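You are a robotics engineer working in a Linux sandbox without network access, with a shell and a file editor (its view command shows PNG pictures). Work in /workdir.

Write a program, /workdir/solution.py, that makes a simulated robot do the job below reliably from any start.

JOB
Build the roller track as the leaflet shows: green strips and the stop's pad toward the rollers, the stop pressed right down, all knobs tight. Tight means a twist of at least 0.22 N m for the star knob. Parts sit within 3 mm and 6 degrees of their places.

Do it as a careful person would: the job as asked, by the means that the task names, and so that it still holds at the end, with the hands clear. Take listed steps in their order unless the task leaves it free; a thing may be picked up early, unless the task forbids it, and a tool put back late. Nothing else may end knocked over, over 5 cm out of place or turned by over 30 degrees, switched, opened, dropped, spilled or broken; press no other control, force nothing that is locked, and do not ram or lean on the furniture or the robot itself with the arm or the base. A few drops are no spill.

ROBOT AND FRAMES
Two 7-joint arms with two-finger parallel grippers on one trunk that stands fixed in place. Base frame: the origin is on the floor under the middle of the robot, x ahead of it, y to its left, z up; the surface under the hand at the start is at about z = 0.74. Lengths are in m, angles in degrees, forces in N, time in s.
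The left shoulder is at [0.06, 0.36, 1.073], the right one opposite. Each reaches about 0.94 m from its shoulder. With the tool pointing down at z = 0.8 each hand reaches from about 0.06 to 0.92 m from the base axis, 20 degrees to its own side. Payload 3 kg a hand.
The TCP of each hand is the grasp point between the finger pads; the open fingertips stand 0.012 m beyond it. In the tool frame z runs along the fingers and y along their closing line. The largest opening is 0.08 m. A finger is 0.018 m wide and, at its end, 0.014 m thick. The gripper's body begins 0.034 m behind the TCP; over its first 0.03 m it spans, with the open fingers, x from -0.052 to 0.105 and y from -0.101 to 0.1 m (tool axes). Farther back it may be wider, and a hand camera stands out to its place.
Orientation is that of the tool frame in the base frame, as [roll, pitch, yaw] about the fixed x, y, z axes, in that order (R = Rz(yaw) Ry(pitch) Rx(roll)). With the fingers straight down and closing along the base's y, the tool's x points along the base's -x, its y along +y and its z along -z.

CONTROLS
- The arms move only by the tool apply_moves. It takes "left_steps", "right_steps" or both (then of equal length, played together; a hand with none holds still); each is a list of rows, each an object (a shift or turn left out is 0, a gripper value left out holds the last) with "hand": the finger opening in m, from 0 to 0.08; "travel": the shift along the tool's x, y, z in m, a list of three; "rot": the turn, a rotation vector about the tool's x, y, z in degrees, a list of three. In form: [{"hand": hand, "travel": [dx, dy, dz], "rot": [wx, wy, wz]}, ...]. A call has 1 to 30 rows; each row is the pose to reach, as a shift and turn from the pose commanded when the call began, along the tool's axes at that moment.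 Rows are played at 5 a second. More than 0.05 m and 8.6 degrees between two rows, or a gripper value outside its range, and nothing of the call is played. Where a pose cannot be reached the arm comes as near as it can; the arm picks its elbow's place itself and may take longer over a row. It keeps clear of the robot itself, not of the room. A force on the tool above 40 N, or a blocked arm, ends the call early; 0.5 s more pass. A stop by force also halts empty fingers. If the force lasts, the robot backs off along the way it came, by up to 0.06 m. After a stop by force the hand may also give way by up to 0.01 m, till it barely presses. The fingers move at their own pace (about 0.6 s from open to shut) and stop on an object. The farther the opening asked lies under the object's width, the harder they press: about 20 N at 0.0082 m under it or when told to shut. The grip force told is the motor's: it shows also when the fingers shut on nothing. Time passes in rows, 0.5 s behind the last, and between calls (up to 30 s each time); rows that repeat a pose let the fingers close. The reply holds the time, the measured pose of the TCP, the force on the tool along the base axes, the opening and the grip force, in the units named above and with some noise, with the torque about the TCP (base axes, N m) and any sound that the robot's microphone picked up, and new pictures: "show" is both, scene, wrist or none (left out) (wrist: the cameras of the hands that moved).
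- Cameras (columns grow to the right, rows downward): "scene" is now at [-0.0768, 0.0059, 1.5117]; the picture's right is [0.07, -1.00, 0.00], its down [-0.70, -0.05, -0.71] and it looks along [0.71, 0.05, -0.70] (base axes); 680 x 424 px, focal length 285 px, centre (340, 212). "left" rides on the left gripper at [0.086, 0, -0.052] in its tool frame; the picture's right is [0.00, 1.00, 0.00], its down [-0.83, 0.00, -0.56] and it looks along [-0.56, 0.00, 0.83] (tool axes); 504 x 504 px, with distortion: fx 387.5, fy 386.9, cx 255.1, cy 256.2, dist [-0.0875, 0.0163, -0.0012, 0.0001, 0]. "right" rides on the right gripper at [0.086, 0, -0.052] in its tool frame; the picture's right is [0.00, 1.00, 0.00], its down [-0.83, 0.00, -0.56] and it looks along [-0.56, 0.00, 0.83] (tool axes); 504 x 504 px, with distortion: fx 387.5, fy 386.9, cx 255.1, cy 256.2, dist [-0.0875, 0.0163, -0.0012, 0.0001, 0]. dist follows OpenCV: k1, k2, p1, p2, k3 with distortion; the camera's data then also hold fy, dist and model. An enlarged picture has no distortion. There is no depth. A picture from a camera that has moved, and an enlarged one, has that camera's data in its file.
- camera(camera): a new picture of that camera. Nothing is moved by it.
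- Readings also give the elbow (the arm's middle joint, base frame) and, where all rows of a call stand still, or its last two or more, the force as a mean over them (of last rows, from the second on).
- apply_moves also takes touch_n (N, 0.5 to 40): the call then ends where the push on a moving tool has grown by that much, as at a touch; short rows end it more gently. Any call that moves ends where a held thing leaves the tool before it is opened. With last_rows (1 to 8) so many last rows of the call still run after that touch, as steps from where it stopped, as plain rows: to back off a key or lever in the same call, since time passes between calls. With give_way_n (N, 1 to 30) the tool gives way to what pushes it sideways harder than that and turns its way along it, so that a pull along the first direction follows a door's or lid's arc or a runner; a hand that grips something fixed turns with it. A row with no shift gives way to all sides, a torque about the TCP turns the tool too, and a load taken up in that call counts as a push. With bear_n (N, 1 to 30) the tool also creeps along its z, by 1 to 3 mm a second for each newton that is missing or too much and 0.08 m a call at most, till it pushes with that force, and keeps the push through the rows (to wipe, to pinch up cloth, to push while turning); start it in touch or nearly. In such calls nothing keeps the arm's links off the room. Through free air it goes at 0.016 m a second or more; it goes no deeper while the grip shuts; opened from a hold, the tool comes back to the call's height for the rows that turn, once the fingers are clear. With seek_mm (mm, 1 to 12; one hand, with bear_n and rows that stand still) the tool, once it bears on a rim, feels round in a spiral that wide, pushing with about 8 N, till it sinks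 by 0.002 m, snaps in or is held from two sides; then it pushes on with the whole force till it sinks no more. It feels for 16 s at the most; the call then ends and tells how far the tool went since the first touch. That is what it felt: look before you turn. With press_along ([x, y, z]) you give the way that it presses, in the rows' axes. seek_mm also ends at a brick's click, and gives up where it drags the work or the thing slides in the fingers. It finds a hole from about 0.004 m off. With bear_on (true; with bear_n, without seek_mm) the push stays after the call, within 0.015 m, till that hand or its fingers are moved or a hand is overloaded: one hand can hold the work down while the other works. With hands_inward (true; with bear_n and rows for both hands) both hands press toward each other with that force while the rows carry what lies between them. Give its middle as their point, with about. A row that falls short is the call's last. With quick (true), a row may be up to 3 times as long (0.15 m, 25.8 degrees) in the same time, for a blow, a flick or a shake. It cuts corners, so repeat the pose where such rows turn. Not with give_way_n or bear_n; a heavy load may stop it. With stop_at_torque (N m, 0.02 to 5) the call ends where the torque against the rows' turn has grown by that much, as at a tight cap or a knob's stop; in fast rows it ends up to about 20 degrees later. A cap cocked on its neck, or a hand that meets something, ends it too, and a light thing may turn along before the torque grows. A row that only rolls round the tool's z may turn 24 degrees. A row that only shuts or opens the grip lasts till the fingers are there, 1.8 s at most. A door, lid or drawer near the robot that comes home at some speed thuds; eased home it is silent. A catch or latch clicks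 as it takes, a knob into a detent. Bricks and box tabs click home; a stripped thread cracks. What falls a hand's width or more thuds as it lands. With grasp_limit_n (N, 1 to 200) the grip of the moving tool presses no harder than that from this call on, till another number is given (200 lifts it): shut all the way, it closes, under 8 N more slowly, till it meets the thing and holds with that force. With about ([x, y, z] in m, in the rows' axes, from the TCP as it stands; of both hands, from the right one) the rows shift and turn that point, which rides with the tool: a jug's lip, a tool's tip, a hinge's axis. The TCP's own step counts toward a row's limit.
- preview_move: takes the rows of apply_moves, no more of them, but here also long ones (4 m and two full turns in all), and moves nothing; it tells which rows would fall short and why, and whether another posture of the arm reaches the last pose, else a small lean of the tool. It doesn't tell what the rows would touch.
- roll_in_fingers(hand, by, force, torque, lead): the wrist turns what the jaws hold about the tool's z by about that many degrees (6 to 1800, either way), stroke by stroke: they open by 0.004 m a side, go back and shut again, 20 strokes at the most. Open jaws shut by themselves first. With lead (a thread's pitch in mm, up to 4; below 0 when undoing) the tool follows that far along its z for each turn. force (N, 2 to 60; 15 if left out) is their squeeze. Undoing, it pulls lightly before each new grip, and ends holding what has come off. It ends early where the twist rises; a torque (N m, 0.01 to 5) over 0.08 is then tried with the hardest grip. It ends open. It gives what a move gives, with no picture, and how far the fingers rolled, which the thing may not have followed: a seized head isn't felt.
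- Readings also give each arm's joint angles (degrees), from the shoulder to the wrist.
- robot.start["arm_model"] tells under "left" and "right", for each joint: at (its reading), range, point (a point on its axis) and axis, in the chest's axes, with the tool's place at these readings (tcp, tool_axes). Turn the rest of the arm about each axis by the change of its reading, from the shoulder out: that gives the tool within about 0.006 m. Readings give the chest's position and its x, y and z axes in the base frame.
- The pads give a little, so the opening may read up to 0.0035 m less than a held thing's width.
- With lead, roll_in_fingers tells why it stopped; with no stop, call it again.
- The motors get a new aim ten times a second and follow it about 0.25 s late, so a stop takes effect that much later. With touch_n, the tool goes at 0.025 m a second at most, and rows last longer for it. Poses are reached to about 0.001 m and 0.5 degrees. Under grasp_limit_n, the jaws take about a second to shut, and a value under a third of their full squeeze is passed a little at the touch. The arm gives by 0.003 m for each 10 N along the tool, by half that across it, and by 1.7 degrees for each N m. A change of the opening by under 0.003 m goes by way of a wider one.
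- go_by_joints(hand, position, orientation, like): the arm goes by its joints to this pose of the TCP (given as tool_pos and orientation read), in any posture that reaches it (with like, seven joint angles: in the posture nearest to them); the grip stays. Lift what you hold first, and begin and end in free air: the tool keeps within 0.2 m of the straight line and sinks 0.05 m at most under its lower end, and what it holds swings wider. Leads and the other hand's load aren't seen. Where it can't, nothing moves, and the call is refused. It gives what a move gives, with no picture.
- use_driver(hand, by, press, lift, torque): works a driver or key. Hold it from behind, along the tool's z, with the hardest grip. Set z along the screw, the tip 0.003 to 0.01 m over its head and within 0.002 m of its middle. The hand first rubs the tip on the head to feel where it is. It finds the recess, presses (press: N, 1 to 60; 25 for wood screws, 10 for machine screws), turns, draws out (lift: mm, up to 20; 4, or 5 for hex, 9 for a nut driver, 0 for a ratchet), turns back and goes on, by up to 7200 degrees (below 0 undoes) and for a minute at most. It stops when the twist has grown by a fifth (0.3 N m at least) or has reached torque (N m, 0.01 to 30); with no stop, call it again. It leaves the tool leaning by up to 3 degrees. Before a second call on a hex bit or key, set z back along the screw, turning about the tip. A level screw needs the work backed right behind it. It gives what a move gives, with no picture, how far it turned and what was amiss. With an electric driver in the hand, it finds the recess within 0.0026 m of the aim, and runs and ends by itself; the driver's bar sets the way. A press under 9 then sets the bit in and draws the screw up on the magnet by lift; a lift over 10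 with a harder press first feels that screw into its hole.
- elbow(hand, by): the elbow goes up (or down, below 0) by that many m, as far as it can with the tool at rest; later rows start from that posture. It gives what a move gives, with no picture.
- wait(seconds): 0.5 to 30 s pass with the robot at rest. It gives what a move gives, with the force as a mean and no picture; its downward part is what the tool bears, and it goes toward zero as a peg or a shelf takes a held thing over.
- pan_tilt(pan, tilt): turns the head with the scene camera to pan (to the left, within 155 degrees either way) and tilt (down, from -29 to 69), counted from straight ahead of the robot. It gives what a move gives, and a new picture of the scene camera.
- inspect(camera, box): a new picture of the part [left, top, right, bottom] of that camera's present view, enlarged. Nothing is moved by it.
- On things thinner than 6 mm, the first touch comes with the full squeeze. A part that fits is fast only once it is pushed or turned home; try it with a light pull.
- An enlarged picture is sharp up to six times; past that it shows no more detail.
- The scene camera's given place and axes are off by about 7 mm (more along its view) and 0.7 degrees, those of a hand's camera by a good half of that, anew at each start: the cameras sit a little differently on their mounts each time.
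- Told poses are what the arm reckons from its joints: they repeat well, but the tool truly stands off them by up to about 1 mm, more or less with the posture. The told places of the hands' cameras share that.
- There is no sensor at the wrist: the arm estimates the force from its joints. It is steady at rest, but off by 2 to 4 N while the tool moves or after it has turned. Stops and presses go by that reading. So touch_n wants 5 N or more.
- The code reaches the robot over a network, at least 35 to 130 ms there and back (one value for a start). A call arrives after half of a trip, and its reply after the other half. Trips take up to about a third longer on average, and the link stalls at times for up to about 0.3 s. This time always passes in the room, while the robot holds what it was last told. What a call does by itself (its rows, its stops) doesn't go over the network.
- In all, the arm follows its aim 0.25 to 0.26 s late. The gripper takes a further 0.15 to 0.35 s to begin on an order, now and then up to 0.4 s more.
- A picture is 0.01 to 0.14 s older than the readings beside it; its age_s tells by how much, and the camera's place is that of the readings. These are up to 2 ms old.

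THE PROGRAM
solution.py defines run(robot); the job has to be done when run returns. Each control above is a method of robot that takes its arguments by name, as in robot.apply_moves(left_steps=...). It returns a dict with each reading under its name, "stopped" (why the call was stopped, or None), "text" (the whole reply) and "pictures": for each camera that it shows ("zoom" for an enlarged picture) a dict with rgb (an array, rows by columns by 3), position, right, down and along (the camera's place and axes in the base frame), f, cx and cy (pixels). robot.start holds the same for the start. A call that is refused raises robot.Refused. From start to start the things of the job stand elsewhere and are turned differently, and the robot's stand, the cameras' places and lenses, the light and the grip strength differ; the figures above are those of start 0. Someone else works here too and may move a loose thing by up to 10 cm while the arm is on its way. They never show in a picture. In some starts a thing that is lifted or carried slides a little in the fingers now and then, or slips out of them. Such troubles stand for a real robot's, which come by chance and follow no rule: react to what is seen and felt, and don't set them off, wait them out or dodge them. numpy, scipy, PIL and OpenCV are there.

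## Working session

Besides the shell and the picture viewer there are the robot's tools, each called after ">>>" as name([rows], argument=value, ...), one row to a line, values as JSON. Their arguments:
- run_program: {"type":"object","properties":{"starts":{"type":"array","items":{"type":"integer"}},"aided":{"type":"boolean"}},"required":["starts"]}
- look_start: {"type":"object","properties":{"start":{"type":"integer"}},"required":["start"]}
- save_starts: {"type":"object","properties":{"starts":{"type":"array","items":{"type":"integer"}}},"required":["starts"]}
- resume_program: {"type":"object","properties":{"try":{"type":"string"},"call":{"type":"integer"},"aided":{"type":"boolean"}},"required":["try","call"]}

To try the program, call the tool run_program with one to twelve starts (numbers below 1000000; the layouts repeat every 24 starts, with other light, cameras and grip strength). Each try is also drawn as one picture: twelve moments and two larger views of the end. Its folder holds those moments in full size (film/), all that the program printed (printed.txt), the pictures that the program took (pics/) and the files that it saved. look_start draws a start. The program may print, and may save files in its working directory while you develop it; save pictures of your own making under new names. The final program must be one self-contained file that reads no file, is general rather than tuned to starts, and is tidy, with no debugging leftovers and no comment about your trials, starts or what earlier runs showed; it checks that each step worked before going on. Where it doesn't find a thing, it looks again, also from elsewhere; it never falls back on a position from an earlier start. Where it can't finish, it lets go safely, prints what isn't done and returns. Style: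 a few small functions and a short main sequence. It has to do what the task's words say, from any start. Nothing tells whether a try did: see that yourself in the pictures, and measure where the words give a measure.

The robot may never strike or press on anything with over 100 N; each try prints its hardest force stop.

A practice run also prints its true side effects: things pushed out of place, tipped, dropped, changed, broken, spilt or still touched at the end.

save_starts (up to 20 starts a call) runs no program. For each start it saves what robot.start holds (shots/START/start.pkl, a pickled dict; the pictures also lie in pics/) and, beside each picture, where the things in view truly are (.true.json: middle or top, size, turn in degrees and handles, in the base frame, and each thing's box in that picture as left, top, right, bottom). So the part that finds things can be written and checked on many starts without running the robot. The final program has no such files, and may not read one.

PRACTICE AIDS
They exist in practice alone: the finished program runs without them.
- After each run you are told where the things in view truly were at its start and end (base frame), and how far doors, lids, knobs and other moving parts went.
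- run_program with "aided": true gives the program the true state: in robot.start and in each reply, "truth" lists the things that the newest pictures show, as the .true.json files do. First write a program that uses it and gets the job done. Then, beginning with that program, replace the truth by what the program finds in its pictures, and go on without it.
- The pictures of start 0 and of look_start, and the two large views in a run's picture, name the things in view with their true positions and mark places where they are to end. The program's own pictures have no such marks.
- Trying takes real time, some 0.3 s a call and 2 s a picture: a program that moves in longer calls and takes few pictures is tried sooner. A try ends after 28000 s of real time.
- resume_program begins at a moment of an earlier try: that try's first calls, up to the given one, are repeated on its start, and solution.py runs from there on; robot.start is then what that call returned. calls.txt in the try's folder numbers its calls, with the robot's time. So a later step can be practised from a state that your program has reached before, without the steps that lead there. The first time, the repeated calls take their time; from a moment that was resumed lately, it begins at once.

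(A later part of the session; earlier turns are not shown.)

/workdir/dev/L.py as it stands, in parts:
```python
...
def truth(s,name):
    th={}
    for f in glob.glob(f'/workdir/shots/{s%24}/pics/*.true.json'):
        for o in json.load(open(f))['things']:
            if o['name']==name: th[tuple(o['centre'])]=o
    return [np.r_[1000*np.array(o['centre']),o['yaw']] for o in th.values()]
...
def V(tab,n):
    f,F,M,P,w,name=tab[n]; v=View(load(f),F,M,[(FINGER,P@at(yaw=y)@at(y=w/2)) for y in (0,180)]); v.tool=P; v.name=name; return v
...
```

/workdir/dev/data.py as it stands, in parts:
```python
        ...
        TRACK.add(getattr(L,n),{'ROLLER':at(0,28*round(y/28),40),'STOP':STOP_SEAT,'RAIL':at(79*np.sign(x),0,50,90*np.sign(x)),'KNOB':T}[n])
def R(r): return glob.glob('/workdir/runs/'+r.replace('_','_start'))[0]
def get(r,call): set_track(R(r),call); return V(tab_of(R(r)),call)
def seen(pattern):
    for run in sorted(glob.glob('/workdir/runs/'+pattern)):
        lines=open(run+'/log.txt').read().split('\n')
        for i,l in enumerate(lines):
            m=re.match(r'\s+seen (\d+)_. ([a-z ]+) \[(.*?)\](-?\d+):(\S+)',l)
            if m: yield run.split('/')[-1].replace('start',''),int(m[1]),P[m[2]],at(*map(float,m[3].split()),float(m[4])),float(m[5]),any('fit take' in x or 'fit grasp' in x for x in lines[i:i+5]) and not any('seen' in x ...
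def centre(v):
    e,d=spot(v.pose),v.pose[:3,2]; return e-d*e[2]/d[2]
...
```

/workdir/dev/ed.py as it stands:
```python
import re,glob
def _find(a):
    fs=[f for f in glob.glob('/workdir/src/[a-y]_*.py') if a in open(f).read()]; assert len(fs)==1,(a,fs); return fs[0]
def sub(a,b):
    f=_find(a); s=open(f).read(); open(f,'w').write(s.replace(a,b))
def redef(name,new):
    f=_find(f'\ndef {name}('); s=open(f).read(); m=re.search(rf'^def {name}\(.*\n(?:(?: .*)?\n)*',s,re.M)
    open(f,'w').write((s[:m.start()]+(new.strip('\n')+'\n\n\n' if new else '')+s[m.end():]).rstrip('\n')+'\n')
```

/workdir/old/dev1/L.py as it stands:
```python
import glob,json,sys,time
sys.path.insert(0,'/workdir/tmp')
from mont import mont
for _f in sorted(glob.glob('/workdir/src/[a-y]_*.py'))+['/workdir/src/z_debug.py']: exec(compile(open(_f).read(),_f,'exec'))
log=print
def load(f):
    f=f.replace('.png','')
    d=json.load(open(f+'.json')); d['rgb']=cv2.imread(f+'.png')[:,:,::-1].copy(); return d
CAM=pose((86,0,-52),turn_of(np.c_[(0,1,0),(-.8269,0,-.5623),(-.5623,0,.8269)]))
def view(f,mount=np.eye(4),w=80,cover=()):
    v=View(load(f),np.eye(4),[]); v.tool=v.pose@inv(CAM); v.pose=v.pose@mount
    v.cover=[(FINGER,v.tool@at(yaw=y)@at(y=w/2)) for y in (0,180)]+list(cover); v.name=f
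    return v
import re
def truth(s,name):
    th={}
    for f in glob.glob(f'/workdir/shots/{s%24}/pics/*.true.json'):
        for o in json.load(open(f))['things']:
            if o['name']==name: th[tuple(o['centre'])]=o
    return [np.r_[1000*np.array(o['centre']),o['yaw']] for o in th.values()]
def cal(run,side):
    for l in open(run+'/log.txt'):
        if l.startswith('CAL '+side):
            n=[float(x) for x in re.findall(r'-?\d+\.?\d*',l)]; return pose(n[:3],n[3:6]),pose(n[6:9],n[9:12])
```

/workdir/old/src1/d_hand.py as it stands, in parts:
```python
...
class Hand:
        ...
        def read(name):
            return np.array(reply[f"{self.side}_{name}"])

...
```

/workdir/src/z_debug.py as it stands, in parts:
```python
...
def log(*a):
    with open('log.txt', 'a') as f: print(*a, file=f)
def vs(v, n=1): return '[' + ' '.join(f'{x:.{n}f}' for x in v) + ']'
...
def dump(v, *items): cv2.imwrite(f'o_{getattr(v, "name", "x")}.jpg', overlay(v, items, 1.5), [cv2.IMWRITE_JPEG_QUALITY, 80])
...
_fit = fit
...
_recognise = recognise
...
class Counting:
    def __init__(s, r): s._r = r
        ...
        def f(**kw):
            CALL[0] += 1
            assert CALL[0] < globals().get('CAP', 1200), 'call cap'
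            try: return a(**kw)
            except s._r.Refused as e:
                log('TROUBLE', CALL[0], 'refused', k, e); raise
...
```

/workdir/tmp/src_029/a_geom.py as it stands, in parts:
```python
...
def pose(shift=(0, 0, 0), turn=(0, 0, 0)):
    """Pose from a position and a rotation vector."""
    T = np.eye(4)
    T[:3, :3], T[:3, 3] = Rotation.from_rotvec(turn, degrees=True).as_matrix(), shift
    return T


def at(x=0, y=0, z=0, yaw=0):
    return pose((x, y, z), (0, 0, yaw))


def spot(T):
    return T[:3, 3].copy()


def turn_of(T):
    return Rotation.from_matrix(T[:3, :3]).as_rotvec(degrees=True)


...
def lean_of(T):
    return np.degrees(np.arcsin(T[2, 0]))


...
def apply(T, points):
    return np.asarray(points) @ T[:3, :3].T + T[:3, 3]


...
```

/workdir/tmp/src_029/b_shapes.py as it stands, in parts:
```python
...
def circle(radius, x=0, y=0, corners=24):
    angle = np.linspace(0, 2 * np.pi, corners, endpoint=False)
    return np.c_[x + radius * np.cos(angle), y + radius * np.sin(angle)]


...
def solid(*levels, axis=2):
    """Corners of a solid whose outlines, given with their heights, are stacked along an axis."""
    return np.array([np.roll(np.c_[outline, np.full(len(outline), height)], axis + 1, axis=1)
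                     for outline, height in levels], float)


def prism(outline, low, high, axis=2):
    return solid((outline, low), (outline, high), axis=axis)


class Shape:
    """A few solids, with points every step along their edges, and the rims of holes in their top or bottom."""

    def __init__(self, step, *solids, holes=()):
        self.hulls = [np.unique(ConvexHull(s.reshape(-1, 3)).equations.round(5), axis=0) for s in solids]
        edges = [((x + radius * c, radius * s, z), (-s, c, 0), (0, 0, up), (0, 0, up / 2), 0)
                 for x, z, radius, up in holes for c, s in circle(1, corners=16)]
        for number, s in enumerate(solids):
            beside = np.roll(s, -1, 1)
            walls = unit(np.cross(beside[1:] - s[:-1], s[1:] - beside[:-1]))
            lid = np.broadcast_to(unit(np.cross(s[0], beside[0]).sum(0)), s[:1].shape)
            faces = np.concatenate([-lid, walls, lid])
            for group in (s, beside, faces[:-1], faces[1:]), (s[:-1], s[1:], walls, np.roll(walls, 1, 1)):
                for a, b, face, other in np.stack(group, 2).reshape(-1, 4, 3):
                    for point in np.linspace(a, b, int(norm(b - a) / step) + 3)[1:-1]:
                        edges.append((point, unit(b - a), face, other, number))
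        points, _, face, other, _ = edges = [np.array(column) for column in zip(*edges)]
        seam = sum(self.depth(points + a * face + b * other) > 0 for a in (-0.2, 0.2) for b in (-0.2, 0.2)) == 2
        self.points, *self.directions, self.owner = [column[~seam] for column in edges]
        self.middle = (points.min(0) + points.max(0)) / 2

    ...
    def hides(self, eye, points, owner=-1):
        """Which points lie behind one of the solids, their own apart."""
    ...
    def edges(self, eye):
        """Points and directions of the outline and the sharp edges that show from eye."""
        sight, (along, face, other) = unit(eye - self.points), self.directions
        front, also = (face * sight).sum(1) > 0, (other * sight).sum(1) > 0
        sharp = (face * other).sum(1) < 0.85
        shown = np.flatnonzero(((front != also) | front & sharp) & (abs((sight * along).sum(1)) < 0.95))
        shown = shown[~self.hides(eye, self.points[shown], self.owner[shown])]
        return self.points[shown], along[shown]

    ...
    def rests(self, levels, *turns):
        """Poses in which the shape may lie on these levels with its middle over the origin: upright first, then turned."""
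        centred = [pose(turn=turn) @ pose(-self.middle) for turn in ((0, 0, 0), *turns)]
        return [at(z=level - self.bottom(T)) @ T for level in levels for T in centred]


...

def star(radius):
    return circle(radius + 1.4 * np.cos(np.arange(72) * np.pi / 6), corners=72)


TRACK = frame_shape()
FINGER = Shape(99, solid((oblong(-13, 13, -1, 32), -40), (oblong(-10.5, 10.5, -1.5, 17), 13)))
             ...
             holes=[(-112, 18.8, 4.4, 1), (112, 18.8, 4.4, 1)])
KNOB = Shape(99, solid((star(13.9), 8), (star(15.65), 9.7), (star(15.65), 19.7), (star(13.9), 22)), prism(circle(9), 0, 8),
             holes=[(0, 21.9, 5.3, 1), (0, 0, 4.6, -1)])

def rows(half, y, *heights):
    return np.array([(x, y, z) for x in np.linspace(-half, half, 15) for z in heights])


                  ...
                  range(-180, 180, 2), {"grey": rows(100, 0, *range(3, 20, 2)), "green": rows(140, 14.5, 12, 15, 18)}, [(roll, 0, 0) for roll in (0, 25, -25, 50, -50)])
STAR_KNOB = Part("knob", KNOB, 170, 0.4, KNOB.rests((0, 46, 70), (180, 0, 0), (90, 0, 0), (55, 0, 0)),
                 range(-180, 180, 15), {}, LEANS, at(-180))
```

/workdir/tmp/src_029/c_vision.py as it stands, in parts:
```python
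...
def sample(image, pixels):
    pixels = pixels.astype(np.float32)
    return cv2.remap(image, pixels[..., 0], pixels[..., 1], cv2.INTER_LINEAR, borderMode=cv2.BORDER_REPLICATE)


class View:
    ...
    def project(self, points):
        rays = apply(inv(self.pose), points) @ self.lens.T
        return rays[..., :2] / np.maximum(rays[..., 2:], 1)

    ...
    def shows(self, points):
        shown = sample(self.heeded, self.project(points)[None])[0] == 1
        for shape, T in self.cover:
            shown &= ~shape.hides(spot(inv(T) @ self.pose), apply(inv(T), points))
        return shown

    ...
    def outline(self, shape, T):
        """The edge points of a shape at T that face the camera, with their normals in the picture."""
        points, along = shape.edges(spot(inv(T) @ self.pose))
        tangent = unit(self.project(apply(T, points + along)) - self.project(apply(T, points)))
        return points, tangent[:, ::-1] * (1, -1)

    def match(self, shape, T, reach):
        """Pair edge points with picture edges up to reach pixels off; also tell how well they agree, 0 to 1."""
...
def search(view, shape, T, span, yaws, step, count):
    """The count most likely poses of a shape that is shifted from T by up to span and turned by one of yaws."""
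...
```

View /workdir/tmp/m.jpg

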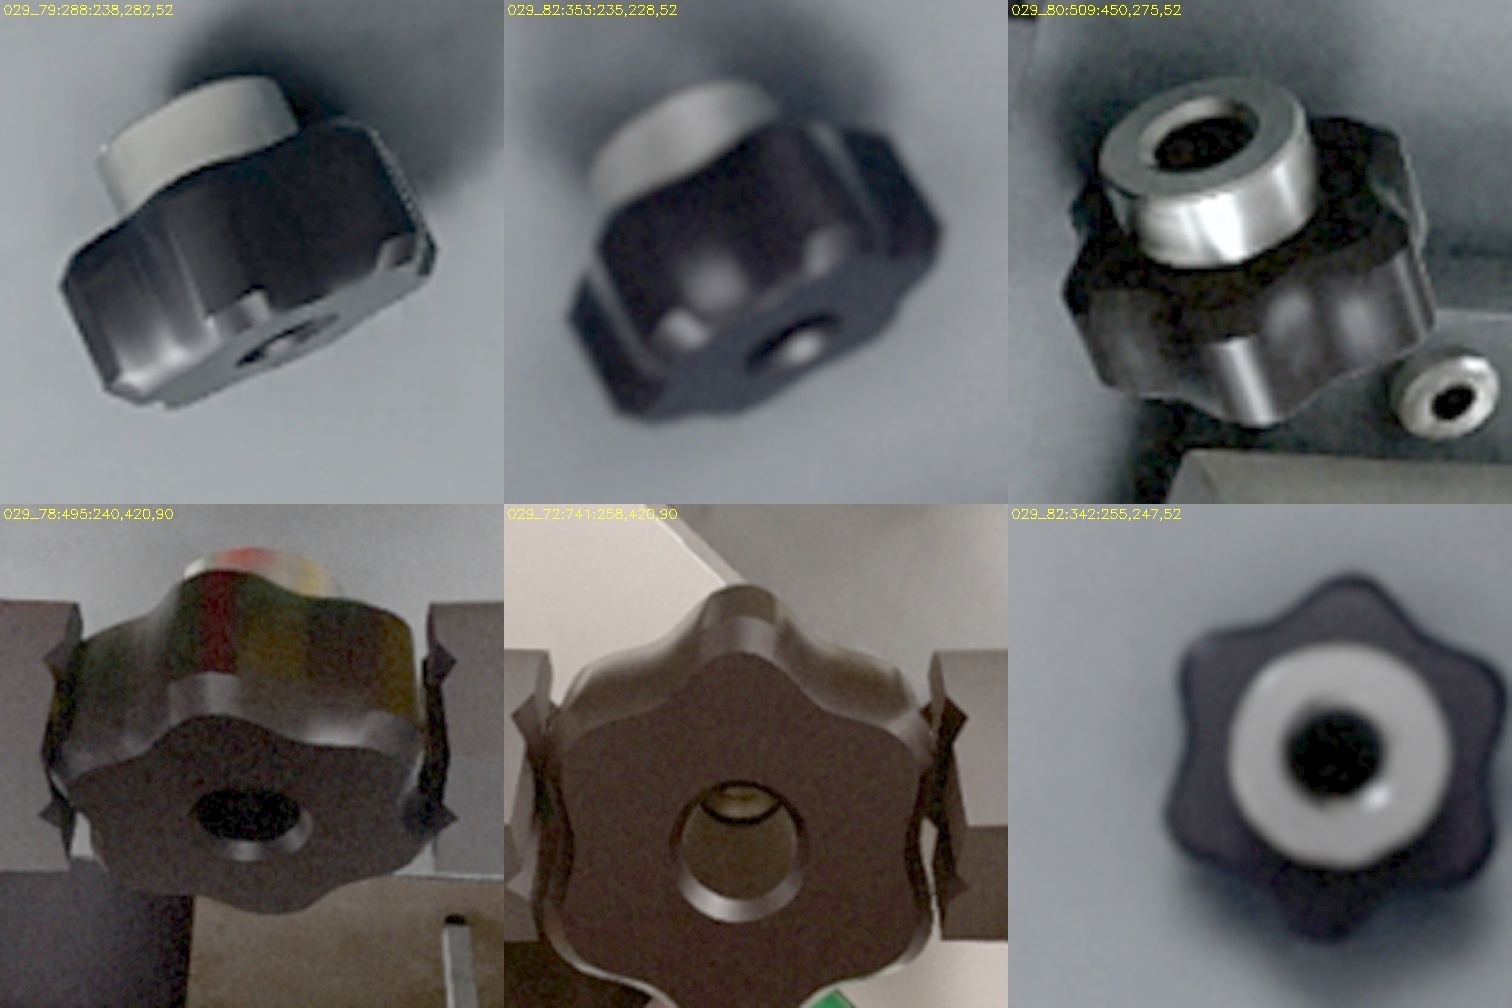

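```bash
cd /workdir/dev && export OMP_NUM_THREADS=1 && python3 - <<'E'
from ed import *
sub('''    def __init__(self, step, *solids, holes=()):
''','''    def __init__(self, step, *solids, holes=(), crease=32):
        self.crease = np.cos(np.radians(crease))  # a blunter edge shows only as part of the outline
''')
sub("(face * other).sum(1) < 0.85","(face * other).sum(1) < self.crease")
E
cat >> data.py <<'E'
def fits(pattern,shape='KNOB'):
    for run in sorted(glob.glob('/workdir/runs/'+pattern)):
        for l in open(run+'/log.txt'):
            m=re.match(rf'\s+fit (\w+) (\d+)_. {shape} n\d+ d \[(.*?)\] \[(.*?)\] at \[(.*?)\] \[(.*?)\] q (\S+)',l)
            if m:
                d,dr,p,r=[np.array(m[i].split(),float) for i in (3,4,5,6)]; T=pose(p,r); T0=pose(p-d,turn_of(inv(pose(turn=dr))@T))
                yield run.split('/')[-1].replace('start',''),int(m[2]),m[1],T0,T,float(m[7])
from functools import lru_cache
tab_of=lru_cache(None)(tab_of)
def raw(r,c): return V(tab_of(R(r)),c)
def tile(items,cols=5,size=320,half=26):
    ims=[]
    for v,sh,T,txt in items:
        m=apply(T,sh.middle); k=size/2/(half*v.lens[0,0]/norm(m-spot(v.pose))); u=v.project(m)
        A=np.array([[k,0,size/2-k*u[0]],[0,k,size/2-k*u[1]]]); im=cv2.warpAffine(v.image,A,(size,size),flags=cv2.INTER_CUBIC); im=(255*(im.clip(0,255)/255)**.65).astype(np.uint8)[:,:,::-1].copy()
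        Q=apply(T,v.outline(sh,T)[0])
        for p in v.project(Q[v.shows(Q)])*k+A[:,2]: cv2.circle(im,tuple((p*16).astype(int).tolist()),16,(0,0,255),-1,cv2.LINE_AA,4)
        cv2.putText(im,txt,(3,14),0,.45,(0,255,255),1); ims.append(im)
    ims+=[0*ims[0]]*(-len(ims)%cols); cv2.imwrite('/workdir/tmp/m.jpg',np.vstack([np.hstack(ims[i:i+cols]) for i in range(0,len(ims),cols)]))
E
cat > t46.py <<'E'
from data import *
import random
random.seed(1)
al=[f for f in fits('029*') if f[5]>.33]
cases=[(raw(r,c),T) for kind in('grasp','measure','see_knob') for r,c,k,T0,T,q in random.sample([f for f in al if f[2]==kind],7)]
for r,c,x,y,t in ('029_79',288,-149,-386,60),('029_82',353,-180,-5,60),('029_82',363,-187,-5,60),('029_82',342,15,232,180),('029_80',509,-118,-213,160),('025_56',499,-177,-334,180):
    v=raw(r,c); S=KNOB.rests((0,),(t,0,0))[1]
    T,q=max((L._fit([v],KNOB,T,(4,4,4,9,9,9),6) for T in search(v,KNOB,at(x,y)@S,12,range(0,360,10),1.5,8)),key=lambda f:f[1]); cases.append((v,T))
def model(R,a1,a2,cb,ct,z0,hub,hole,hz,hole2,top):
    a=np.arange(72)*np.pi/6; st=lambda r:circle(r+a1*np.cos(a)+a2*np.cos(2*a),corners=72)
    return Shape(99, solid((st(R-cb), z0), (st(R), z0+cb), (st(R), top-ct), (st(R-ct), top)), prism(circle(hub), 0, z0),holes=[(0, hz, hole, 1), (0, 0, hole2, -1)],crease=70)
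p=np.array([15.45,1.3,.3,1.5,1.7,8,9.5,4.3,21,4.3,22]); d=np.array([.2,.15,.15,.5,.5,.5,.4,.4,.5,.4,.4])
def score(p,keep=False):
    S=model(*p); f=[L._fit([v],S,T,(2,2,2,2,2,2),4) for v,T in cases]
    if keep: cases[:]=[(v,T) for (v,_),(T,q) in zip(cases,f)]; print(p,np.array([q for T,q in f]),flush=True); tile([(v,S,T,f'{q:.2f}') for (v,_),(T,q) in zip(cases,f)][3:][::-1][:24],6,260)
    return np.mean([q for T,q in f])
score(p,True); best=score(p)
for it in range(3):
    for i in range(len(p)):
        for s in 1,-1:
            p1=p.copy(); p1[i]+=s*d[i]; q=score(p1)
            if q>best+.001: p,best=p1,q; break
    score(p,True); best=score(p); print(best)
pickle.dump([T for v,T in cases[-6:]],open('../tmp/fallen.pkl','wb'))
E
time python3 t46.py
```

```text
[15.45  1.3   0.3   1.5   1.7   8.    9.5   4.3  21.    4.3  22.  ] [0.52 0.58 0.59 0.43 0.44 0.51 0.52 0.63 0.6  0.54 0.3  0.66 0.51 0.71 0.62 0.74 0.55 0.58 0.66 0.54 0.64 0.1  0.09 0.83 0.78 0.19 0.63]
[15.45  1.45  0.15  2.    1.7   8.    9.1   4.3  21.    4.3  22.  ] [0.64 0.65 0.63 0.59 0.68 0.62 0.57 0.75 0.68 0.62 0.44 0.79 0.66 0.84 0.76 0.88 0.67 0.66 0.71 0.69 0.71 0.15 0.1  0.85 0.78 0.2  0.73]
0.6364861946278647
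[15.65  1.45  0.15  2.    2.2   8.    9.1   4.3  21.    4.3  22.  ] [0.61 0.65 0.73 0.74 0.72 0.66 0.61 0.75 0.69 0.64 0.54 0.78 0.65 0.82 0.72 0.85 0.65 0.6  0.79 0.68 0.74 0.18 0.06 0.86 0.77 0.22 0.72]
0.648869417769353
[15.65  1.45  0.15  2.    2.2   8.    9.1   4.3  21.    4.3  22.  ] [0.61 0.65 0.72 0.75 0.7  0.64 0.61 0.75 0.71 0.68 0.54 0.79 0.67 0.82 0.72 0.83 0.73 0.61 0.78 0.67 0.7  0.21 0.06 0.86 0.8  0.2  0.73]
0.6458081917837046
real	0m29.491s
user	0m28.944s
sys	0m0.315s
```

View /workdir/tmp/m.jpg

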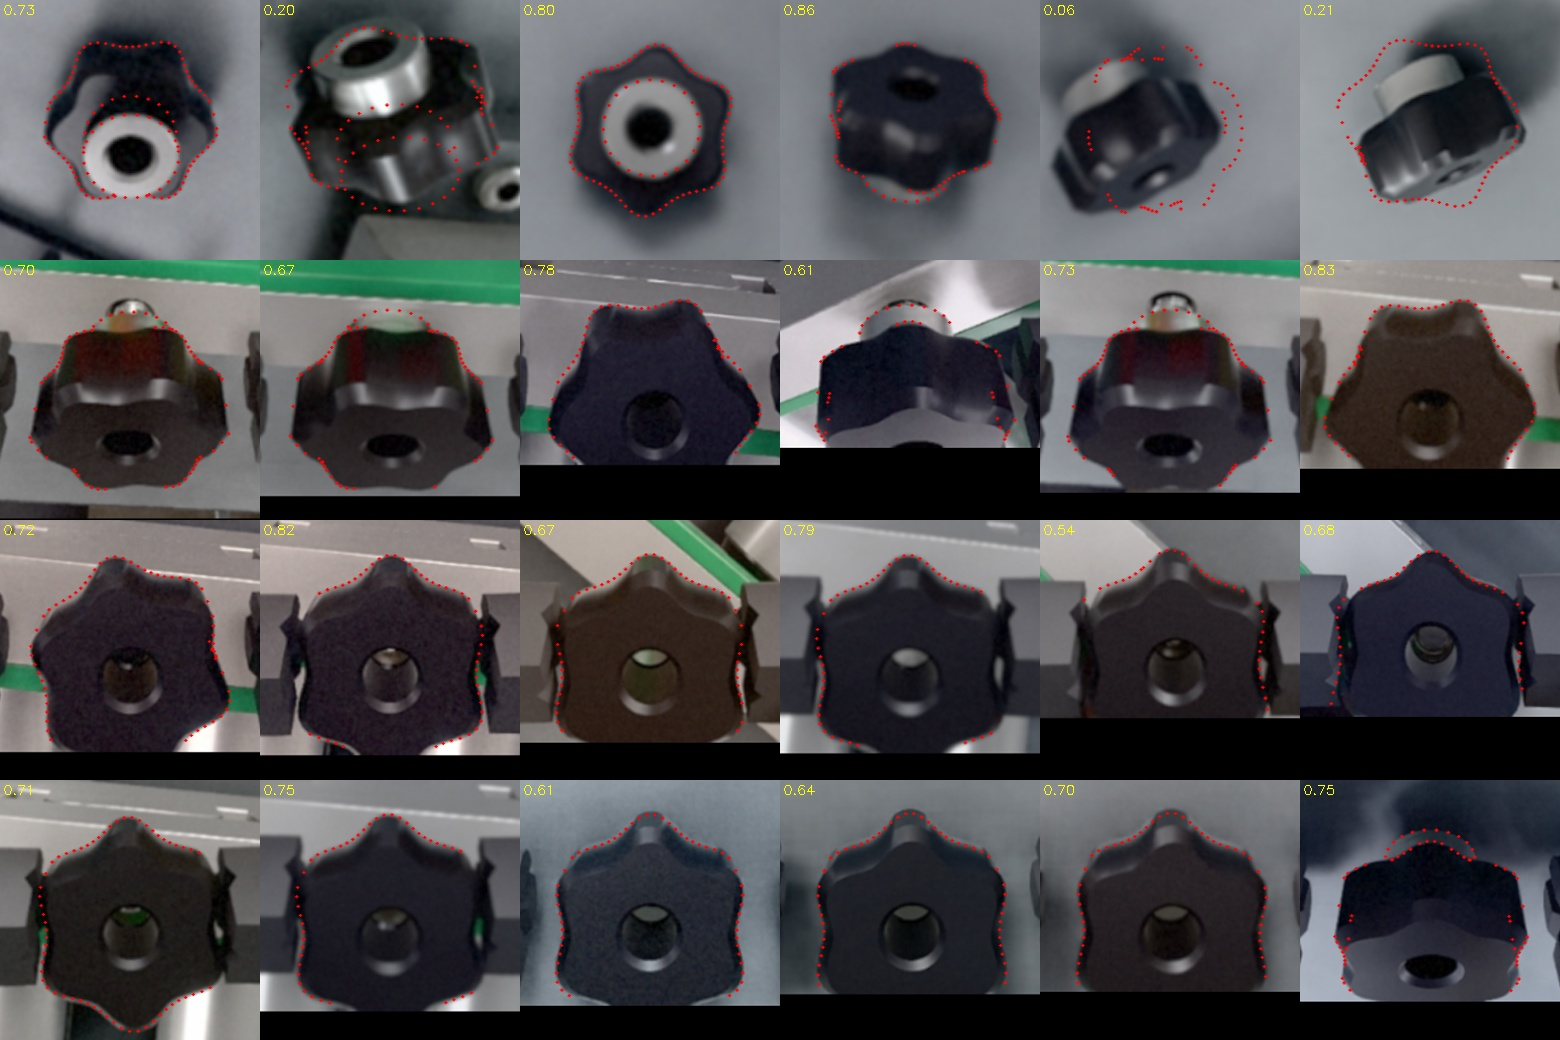

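```bash
cd /workdir/dev && export OMP_NUM_THREADS=1 && python3 - <<'E'
from ed import *
sub("(0, 0, up / 2), 0)","(0, 0, up / 9), 0)")
s=open('t46.py').read()
s=s.replace("('029_79',288,-149,-386,60),('029_82',353,-180,-5,60),('029_82',363,-187,-5,60),('029_82',342,15,232,180),('029_80',509,-118,-213,160),('025_56',499,-177,-334,180)","('029_79',288,236,280,60),('029_82',353,233,227,60),('029_82',363,255,255,60),('029_82',342,271,250,180),('029_80',509,448,275,155),('025_56',499,255,255,180)")
s=s.replace("    T,q=max(","    ray=v.pose[:3,:3]@inv(v.lens)@(x,y,1); x,y,_=spot(v.pose)-ray*(v.pose[2,3]-13)/ray[2]\n    T,q=max(")
s=s.replace("range(3):\n    for i","range(5):\n    if it==3: d/=2\n    for i").replace("print(p,np.array([q for T,q in f]),flush=True)","print(p)")
open('t46.py','w').write(s)
E
python3 t46.py
```

```text
[15.45  1.3   0.3   1.5   1.7   8.    9.5   4.3  21.    4.3  22.  ]
[15.45  1.45  0.15  1.5   2.2   8.    9.1   4.3  21.    4.3  22.  ]
0.6072789220005513
[15.45  1.45  0.15  1.5   2.2   8.    9.1   4.3  21.    4.3  22.  ]
0.6077287302867034
[15.45  1.45  0.15  1.5   2.2   8.    9.1   4.3  21.    4.3  22.  ]
0.6083029139403933
[15.45  1.38  0.15  1.5   2.2   8.    9.1   4.3  21.    4.3  22.  ]
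0.6084545227840773
[15.45  1.38  0.15  1.5   2.2   8.25  9.1   4.3  21.    4.3  22.  ]
0.6108511070842434
```

View /workdir/tmp/m.jpg

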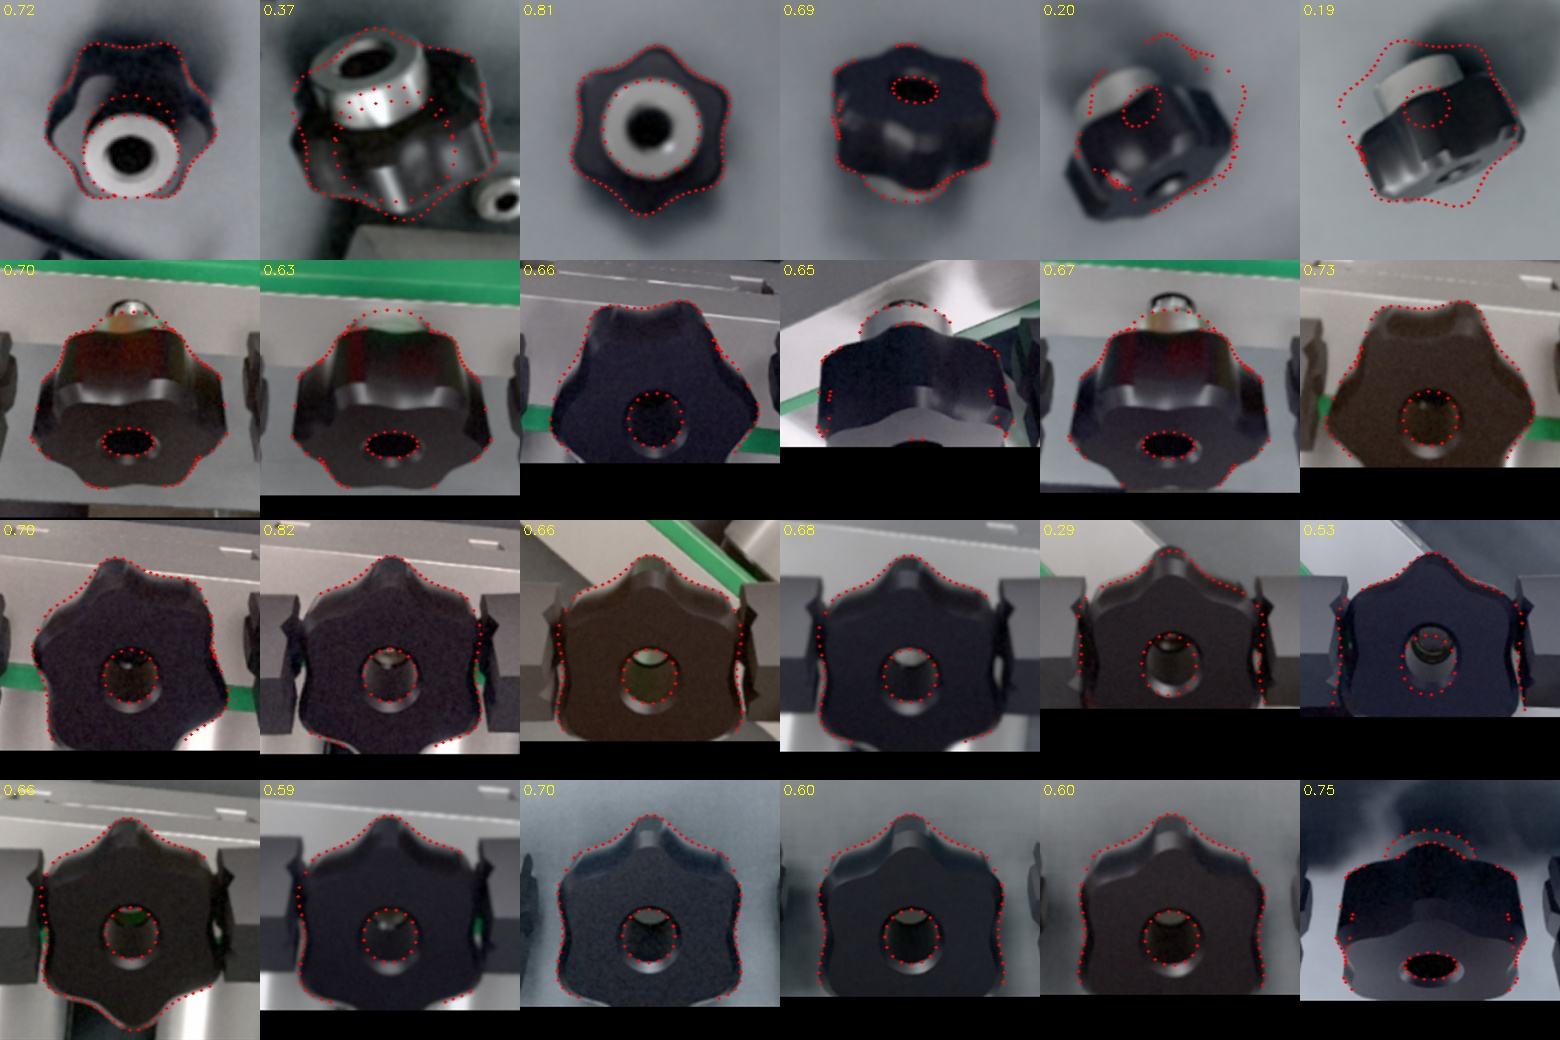

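```bash
cd /workdir/dev && export OMP_NUM_THREADS=1 && python3 - <<'E'
from ed import *
sub("(0, 0, up / 9), 0)","(0, 0, up / 9), int(up < 0))")
sub("and the rims of holes in their top or bottom","and the rims of holes in the first one's top or the second one's bottom")
redef('star','''
def star(radius):
    phase = np.arange(72) * np.pi / 6
    return circle(radius + 1.42 * np.cos(phase) + 0.15 * np.cos(2 * phase), corners=72)
''')
sub('''(star(13.9), 8), (star(15.65), 9.7), (star(15.65), 19.7), (star(13.9), 22)), prism(circle(9), 0, 8),
             holes=[(0, 21.9, 5.3, 1), (0, 0, 4.6, -1)])''','''(star(14), 8), (star(15.5), 9.6), (star(15.5), 19.8), (star(13.3), 22)), prism(circle(9), 0, 8),
             holes=[(0, 21, 4.3, 1), (0, 0.6, 4.3, -1)], crease=70)''')
sub("(55, 0, 0))","(58, 0, 0))")
E
cat > t47.py <<'E'
from data import *
prev=None; rows=[]
for r,c,k,T0,T,q in fits('029*'):
    if k=='grasp':
        v=raw(r,c); Tg,qg=L._fit([v],KNOB,T,(2,2,1,.3,.3,1),7); held=inv(v.tool)@Tg; held=at(y=-apply(held,KNOB.middle)[1])@held
    if k=='measure' and prev=='grasp':
        v=raw(r,c); T0=v.tool@held; out=[]
        for sp in (2,1,2,.3,.3,.3),(3,1.5,3,1,4,1):
            T1,q1=L._fit([v],KNOB,T0,sp,7,v.tool); out.append((T1,q1,f'{vs(spot(inv(v.tool)@T1)-spot(held))} {vs(turn_of(inv(v.tool)@T1@inv(held)),0)} {q1:.2f}'))
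        rows.append((out[0][1],v,out[0][0],f'{r[4:]}:{c} lean {lean_of(v.tool):.0f} g{qg:.2f} | {out[0][2]} | {out[1][2]}'))
    prev=k
rows.sort(key=lambda r:r[0])
for r in rows[:16]+rows[16::4]: print(r[3])
tile([(v,KNOB,T,t[:7]+f' {q:.2f}') for q,v,T,t in rows[:12]],6,260)
E
python3 t47.py
```

```text
80:520 lean 35 g0.67 | [0.3 0.3 0.9] [0 -0 0] 0.12 | [0.2 0.4 0.8] [0 -1 -0] 0.14
78:303 lean 35 g0.63 | [-0.8 -0.7 -0.2] [0 -0 0] 0.14 | [-1.4 -0.8 -0.0] [0 -1 0] 0.16
78:495 lean 0 g0.60 | [-0.9 0.3 0.4] [0 -0 -0] 0.18 | [-1.1 0.3 0.5] [0 -0 -0] 0.18
72:523 lean -1 g0.65 | [1.4 -0.2 0.1] [-0 0 0] 0.32 | [2.3 -0.3 -0.2] [-0 1 0] 0.34
79:314 lean 35 g0.69 | [-0.5 1.1 0.5] [0 -0 -0] 0.32 | [-1.6 1.1 0.3] [0 -2 -0] 0.33
73:483 lean 0 g0.62 | [-0.4 0.4 -0.5] [-0 0 0] 0.34 | [-0.3 0.4 -0.4] [0 1 0] 0.38
81:504 lean 1 g0.76 | [0.4 0.5 -0.4] [-0 0 -0] 0.37 | [0.8 0.5 -0.5] [-0 1 -0] 0.40
76:471 lean 0 g0.69 | [1.1 0.2 0.1] [0 0 -0] 0.44 | [1.4 0.2 -0.0] [0 1 -0] 0.43
73:682 lean 35 g0.42 | [0.8 0.1 1.0] [-0 -0 0] 0.45 | [0.8 0.1 0.9] [-0 -0 0] 0.43
79:511 lean 0 g0.74 | [1.5 0.0 -0.0] [0 0 0] 0.45 | [2.0 -0.1 -0.2] [0 1 -0] 0.44
78:507 lean 0 g0.63 | [-0.9 0.2 0.4] [0 0 -0] 0.47 | [-0.8 0.2 0.4] [-0 0 -0] 0.48
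81:705 lean 35 g0.70 | [-0.4 0.8 0.1] [-0 -0 0] 0.55 | [-0.5 0.9 -0.2] [-0 -1 0] 0.55
72:737 lean 35 g0.44 | [0.5 0.3 -0.3] [0 -0 -0] 0.55 | [0.5 0.3 -0.6] [0 -1 -0] 0.55
77:277 lean 35 g0.54 | [-0.4 -1.0 0.3] [0 0 -0] 0.57 | [-0.3 -1.1 0.4] [0 0 -0] 0.56
75:702 lean 35 g0.73 | [0.4 -0.2 -0.5] [0 -0 0] 0.61 | [0.5 -0.3 -0.7] [0 -1 0] 0.62
82:313 lean 35 g0.57 | [-0.7 0.8 0.2] [0 -0 -0] 0.61 | [-0.8 0.8 -0.1] [0 -1 -0] 0.67
72:318 lean 35 g0.55 | [-0.6 1.2 0.4] [0 -0 -0] 0.61 | [-0.6 1.2 0.1] [0 -1 -0] 0.61
76:563 lean 35 g0.48 | [0.3 0.6 0.6] [-0 -0 0] 0.64 | [0.2 0.6 0.4] [-0 -1 0] 0.62
73:577 lean 35 g0.47 | [0.7 -0.0 0.4] [-0 -0 0] 0.69 | [0.6 -0.0 0.1] [-0 -1 0] 0.71
75:476 lean 35 g0.73 | [0.2 0.2 0.1] [-0 -0 0] 0.72 | [0.2 0.3 -0.1] [-0 -1 0] 0.70
```

View /workdir/tmp/m.jpg

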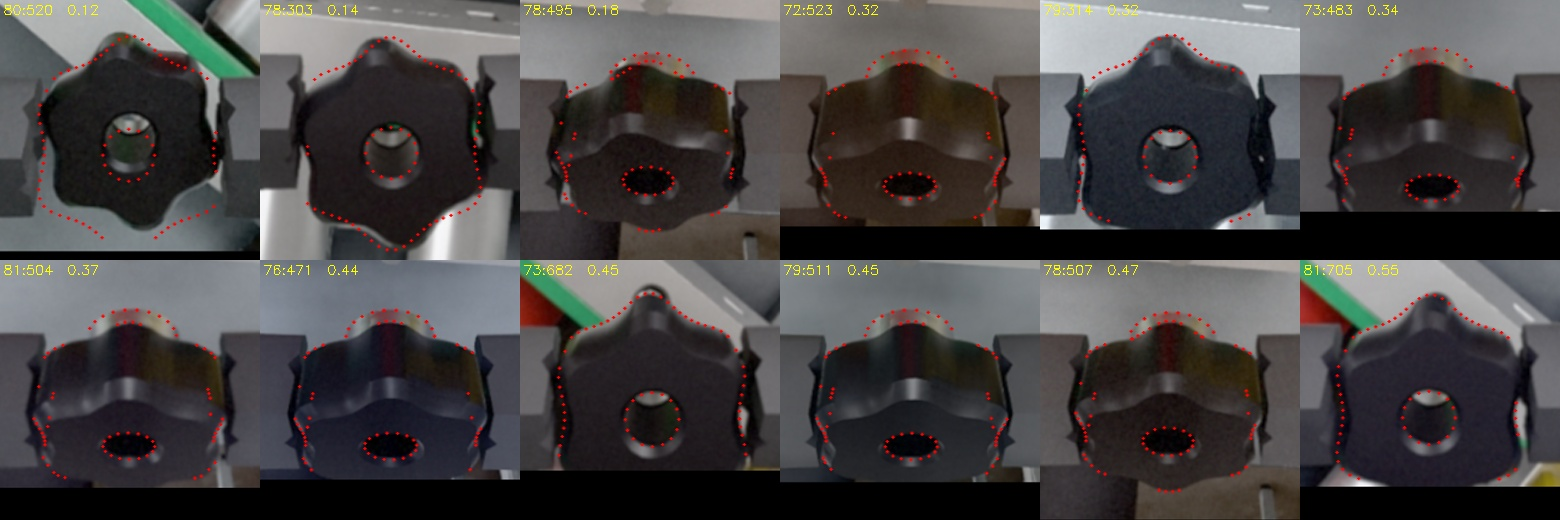

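```bash
cd /workdir/dev && export OMP_NUM_THREADS=1 && python3 - <<'E'
from ed import *
sub("(180, 0, 0), (90, 0, 0), (58, 0, 0))","(180, 0, 0), (58, 0, 0), (90, 0, 0), (155, 0, 0), (25, 0, 0))")
E
cat > t48.py <<'E'
from data import *
from multiprocessing import Pool
TR=[('029_79',287,700,(678,-374,753)),('029_82',352,420,(640,7,753)),('029_82',339,343,(842,244,751)),('029_80',506,513,(709,-201,756)),('029_77',298,352,(953,177,756)),('025_56',495,500,(650,-322,751)),('025_70',620,625,(864,-244,751)),('029_79',610,614,(646,-276,751)),('029_80',492,494,(694,-414,751))]
jobs=[]
for r,a,b,p in TR:
    p=np.array(p)-(827,12,740); poses=[]
    for c in sorted(tab_of(R(r))):
        if a<=c<=b and re.search(f'seen {c:04d}',open(R(r)+'/log.txt').read()):
            v=get(r,c)
            if v.shows(p[None])[0] and all(norm(spot(v.pose)-q)>15 for q in poses) and (v.pose[2,3]>300 or norm(v.project(p)-255)<90): jobs.append((r,c,p)); poses.append(spot(v.pose))
def do(j):
    r,c,p=j; v=get(r,c); t=time.time(); far=v.pose[2,3]>300; K=STAR_KNOB; e,d=spot(v.pose),v.pose[:3,2]
    f=L._recognise(v,K,centre(v),290,12,K.rests) if far else L._recognise(v,K,e-d*(e[2]-12)/d[2],40,4,K.rests)
    st=[o[:3]-(827,12,740) for o in truth(int(r[4:]),'star knob')]; s=''
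    for T,q in f[:8]:
        m=apply(T,KNOB.middle); tl=np.degrees(np.arccos(T[2,2].clip(-1,1)))
        if norm(v.project(m)-v.project(p))<18: s+=f' **{q:.2f} t{tl:.0f} e{norm(m-p):.0f}**'
        elif min(norm(m-o) for o in st)<8: s+=f' k{q:.2f}'
        elif m[0]<150: s+=f' {q:.2f}'
    return f'{r}:{c} {"far" if far else "NEAR"} hid{TRACK.hides(e,p[None])[0]:d} {time.time()-t:.0f}s'+s
if __name__=='__main__':
    for s in Pool(2).imap(do,jobs): print(s,flush=True)
E
time python3 t48.py
```

```text
029_79:288 NEAR hid0 3s **0.39 t55 e1**
029_79:291 far hid0 62s k0.88 k0.79 k0.70 **0.54 t57 e1**
029_79:293 NEAR hid0 4s **0.37 t56 e1**
029_79:503 far hid0 56s k0.92 k0.71 **0.50 t89 e3**
029_82:353 NEAR hid0 3s **0.35 t56 e1**
029_82:356 far hid0 68s **0.44 t58 e6** 0.30
029_82:361 far hid0 76s **0.41 t0 e2** 0.34
029_82:363 NEAR hid0 5s **0.29 t0 e4**
029_82:368 far hid0 76s **0.32 t0 e7**
029_82:373 far hid0 84s **0.58 t24 e6**
029_82:385 far hid0 93s 0.55 **0.36 t89 e2** 0.28
029_82:340 far hid0 84s **0.67 t178 e1**
029_82:342 NEAR hid0 1s **0.71 t179 e2**
029_80:512 far hid0 86s k0.92 k0.72
029_77:303 far hid0 97s
025_56:497 far hid0 86s **0.97 t0 e1** k0.79
025_56:499 NEAR hid0 1s **0.69 t179 e1**
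025_70:622 far hid0 83s **0.74 t179 e2** k0.60
025_70:624 NEAR hid0 1s **0.64 t179 e1**
029_79:611 far hid0 82s **0.92 t0 e1** 0.52
029_79:613 NEAR hid0 0s **0.94 t0 e0**
029_80:493 NEAR hid0 0s **0.73 t0 e1**
real	9m23.103s
user	13m20.354s
sys	3m52.879s
```

```bash
cd /workdir/dev && export OMP_NUM_THREADS=1 && cat > t49.py <<'E'
from data import *
items=[]; out=[]
for r,c,x,y,t in ('029_79',288,236,280,58),('029_79',293,255,255,58),('029_82',353,233,227,58),('029_82',363,255,255,58),('029_82',358,255,255,58),('029_80',509,448,275,155):
    c=min(tab_of(R(r)),key=lambda k:abs(k-c)); v=raw(r,c); S=KNOB.rests((0,),(t,0,0))[1]
    ray=v.pose[:3,:3]@inv(v.lens)@(x,y,1); x,y,_=spot(v.pose)-ray*(v.pose[2,3]-13)/ray[2]
    T,q=max((L._fit([v],KNOB,T,(4,4,4,9,9,9),6) for yaw in range(0,360,20) for sp in (0,30) for T in search(v,KNOB,at(x,y,0,yaw)@S@at(yaw=sp),24,[0],2,1)),key=lambda f:f[1])
    T,q=L._fit([v],KNOB,T,(4,4,4,9,9,9),6); out.append((r,c,T))
    items.append((v,KNOB,T,f'{r}:{c} {q:.2f} {vs(T[2,:3],2)} {vs(apply(T,KNOB.middle),0)}'))
tile(items,3,420); pickle.dump(out,open('../tmp/fallen.pkl','wb'))
E
time python3 t49.py
```

```text
real	0m34.927s
user	0m31.783s
sys	0m3.079s
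```

View /workdir/tmp/m.jpg

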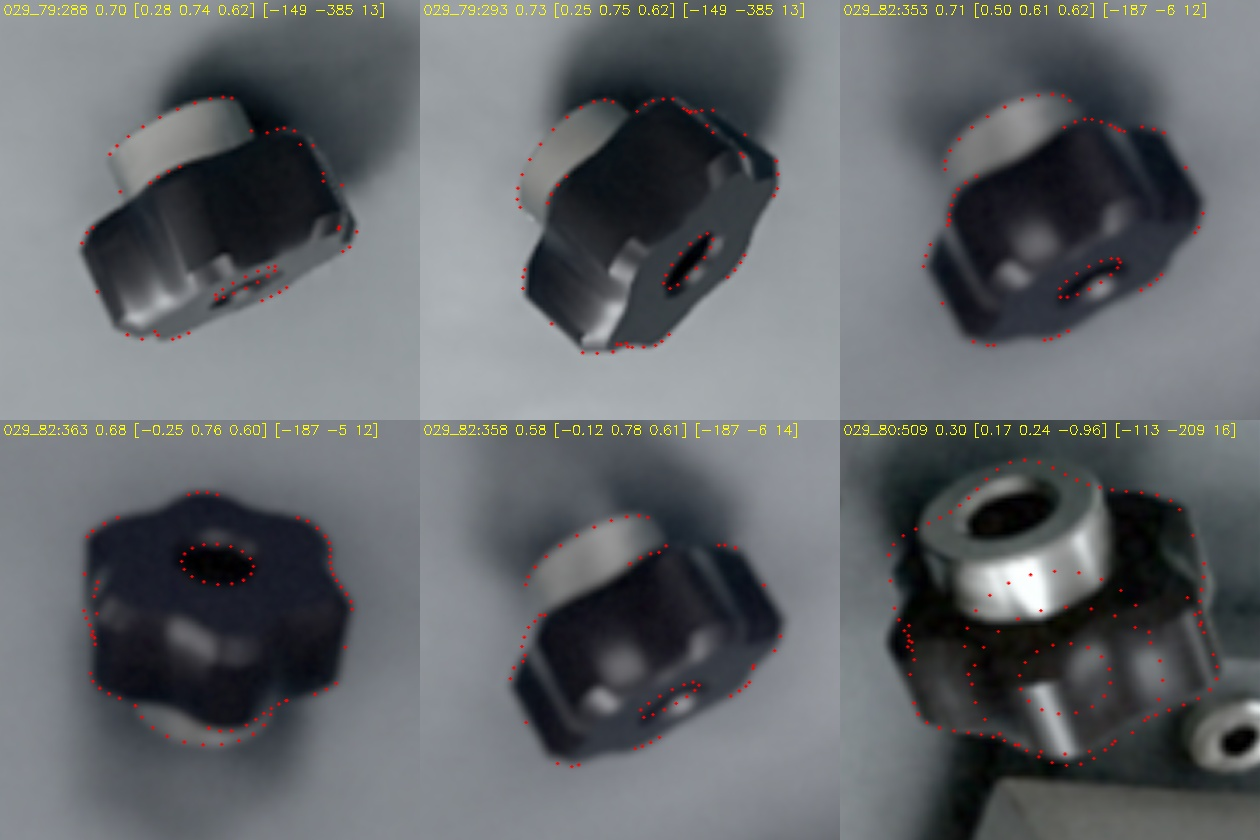

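```bash
cd /workdir && dev/pm 4 0.7 029_83:191o 029_83:194o 029_83:202o 029_81:213o; grep -h "fit .* RAIL n" runs/02[5-9]_*/log.txt | grep -v "F\[.*F\[" | awk '{for(i=1;i<=NF;i++) if($i=="q") print $2, $(i+1)}' | sort | awk '{a[$1]=a[$1]" "$2} END{for(k in a) print k, a[k]}' | cut -c1-260; for p in STOP ROLLER; do grep -h "fit grasp .* $p n" runs/029_*/log.txt | awk '{print $NF}' | sort | tr '\n' ' ' | cut -c1-200; echo; done
```

```text
take  0.02 0.82 0.85 0.85 0.86 0.86 0.86 0.87 0.87 0.87 0.89 0.89 0.90 0.91 0.94 0.94 0.95 0.96 0.97 0.97
measure  0.64 0.66 0.70 0.84 0.86 0.86 0.87 0.88 0.89 0.89 0.91 0.91 0.91 0.92 0.93 0.93 0.93 0.93 0.93 0.93 0.93 0.94 0.94 0.94 0.94 0.94 0.94 0.95 0.95 0.95 0.95 0.96 0.96 0.96 0.96 0.96 0.96 0.96 0.96 0.96 0.96 0.96 0.97 0.97 0.97 0.97 0.97 0.97 0.97 0.97 0
grasp  0.03 0.38 0.39 0.39 0.71 0.77 0.82 0.83 0.85 0.85 0.86 0.87 0.87 0.88 0.89 0.90 0.91 0.91 0.93 0.93 0.94 0.95 0.95 0.95 0.95 0.96 0.97 0.98 0.98 0.98 0.99 1.00 1.00 1.00 1.00 1.00 1.00 1.00 1.00 1.00 1.00
0.54 0.63 0.63 0.64 0.64 0.66 0.67 0.67 0.67 0.68 0.69 0.70 0.70 0.71 0.72 0.73 0.73 0.73 0.73 0.75 0.75 0.77 0.78 

0.48 0.48 0.49 0.51 0.51 0.51 0.52 0.52 0.52 0.53 0.53 0.53 0.54 0.54 0.54 0.54 0.54 0.55 0.55 0.55 0.55 0.55 0.56 0.57 0.57 0.57 0.58 0.58 0.58 0.58 0.59 0.59 0.59 0.59 0.59 0.59 0.61 0.62 0.62 0.63 
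```

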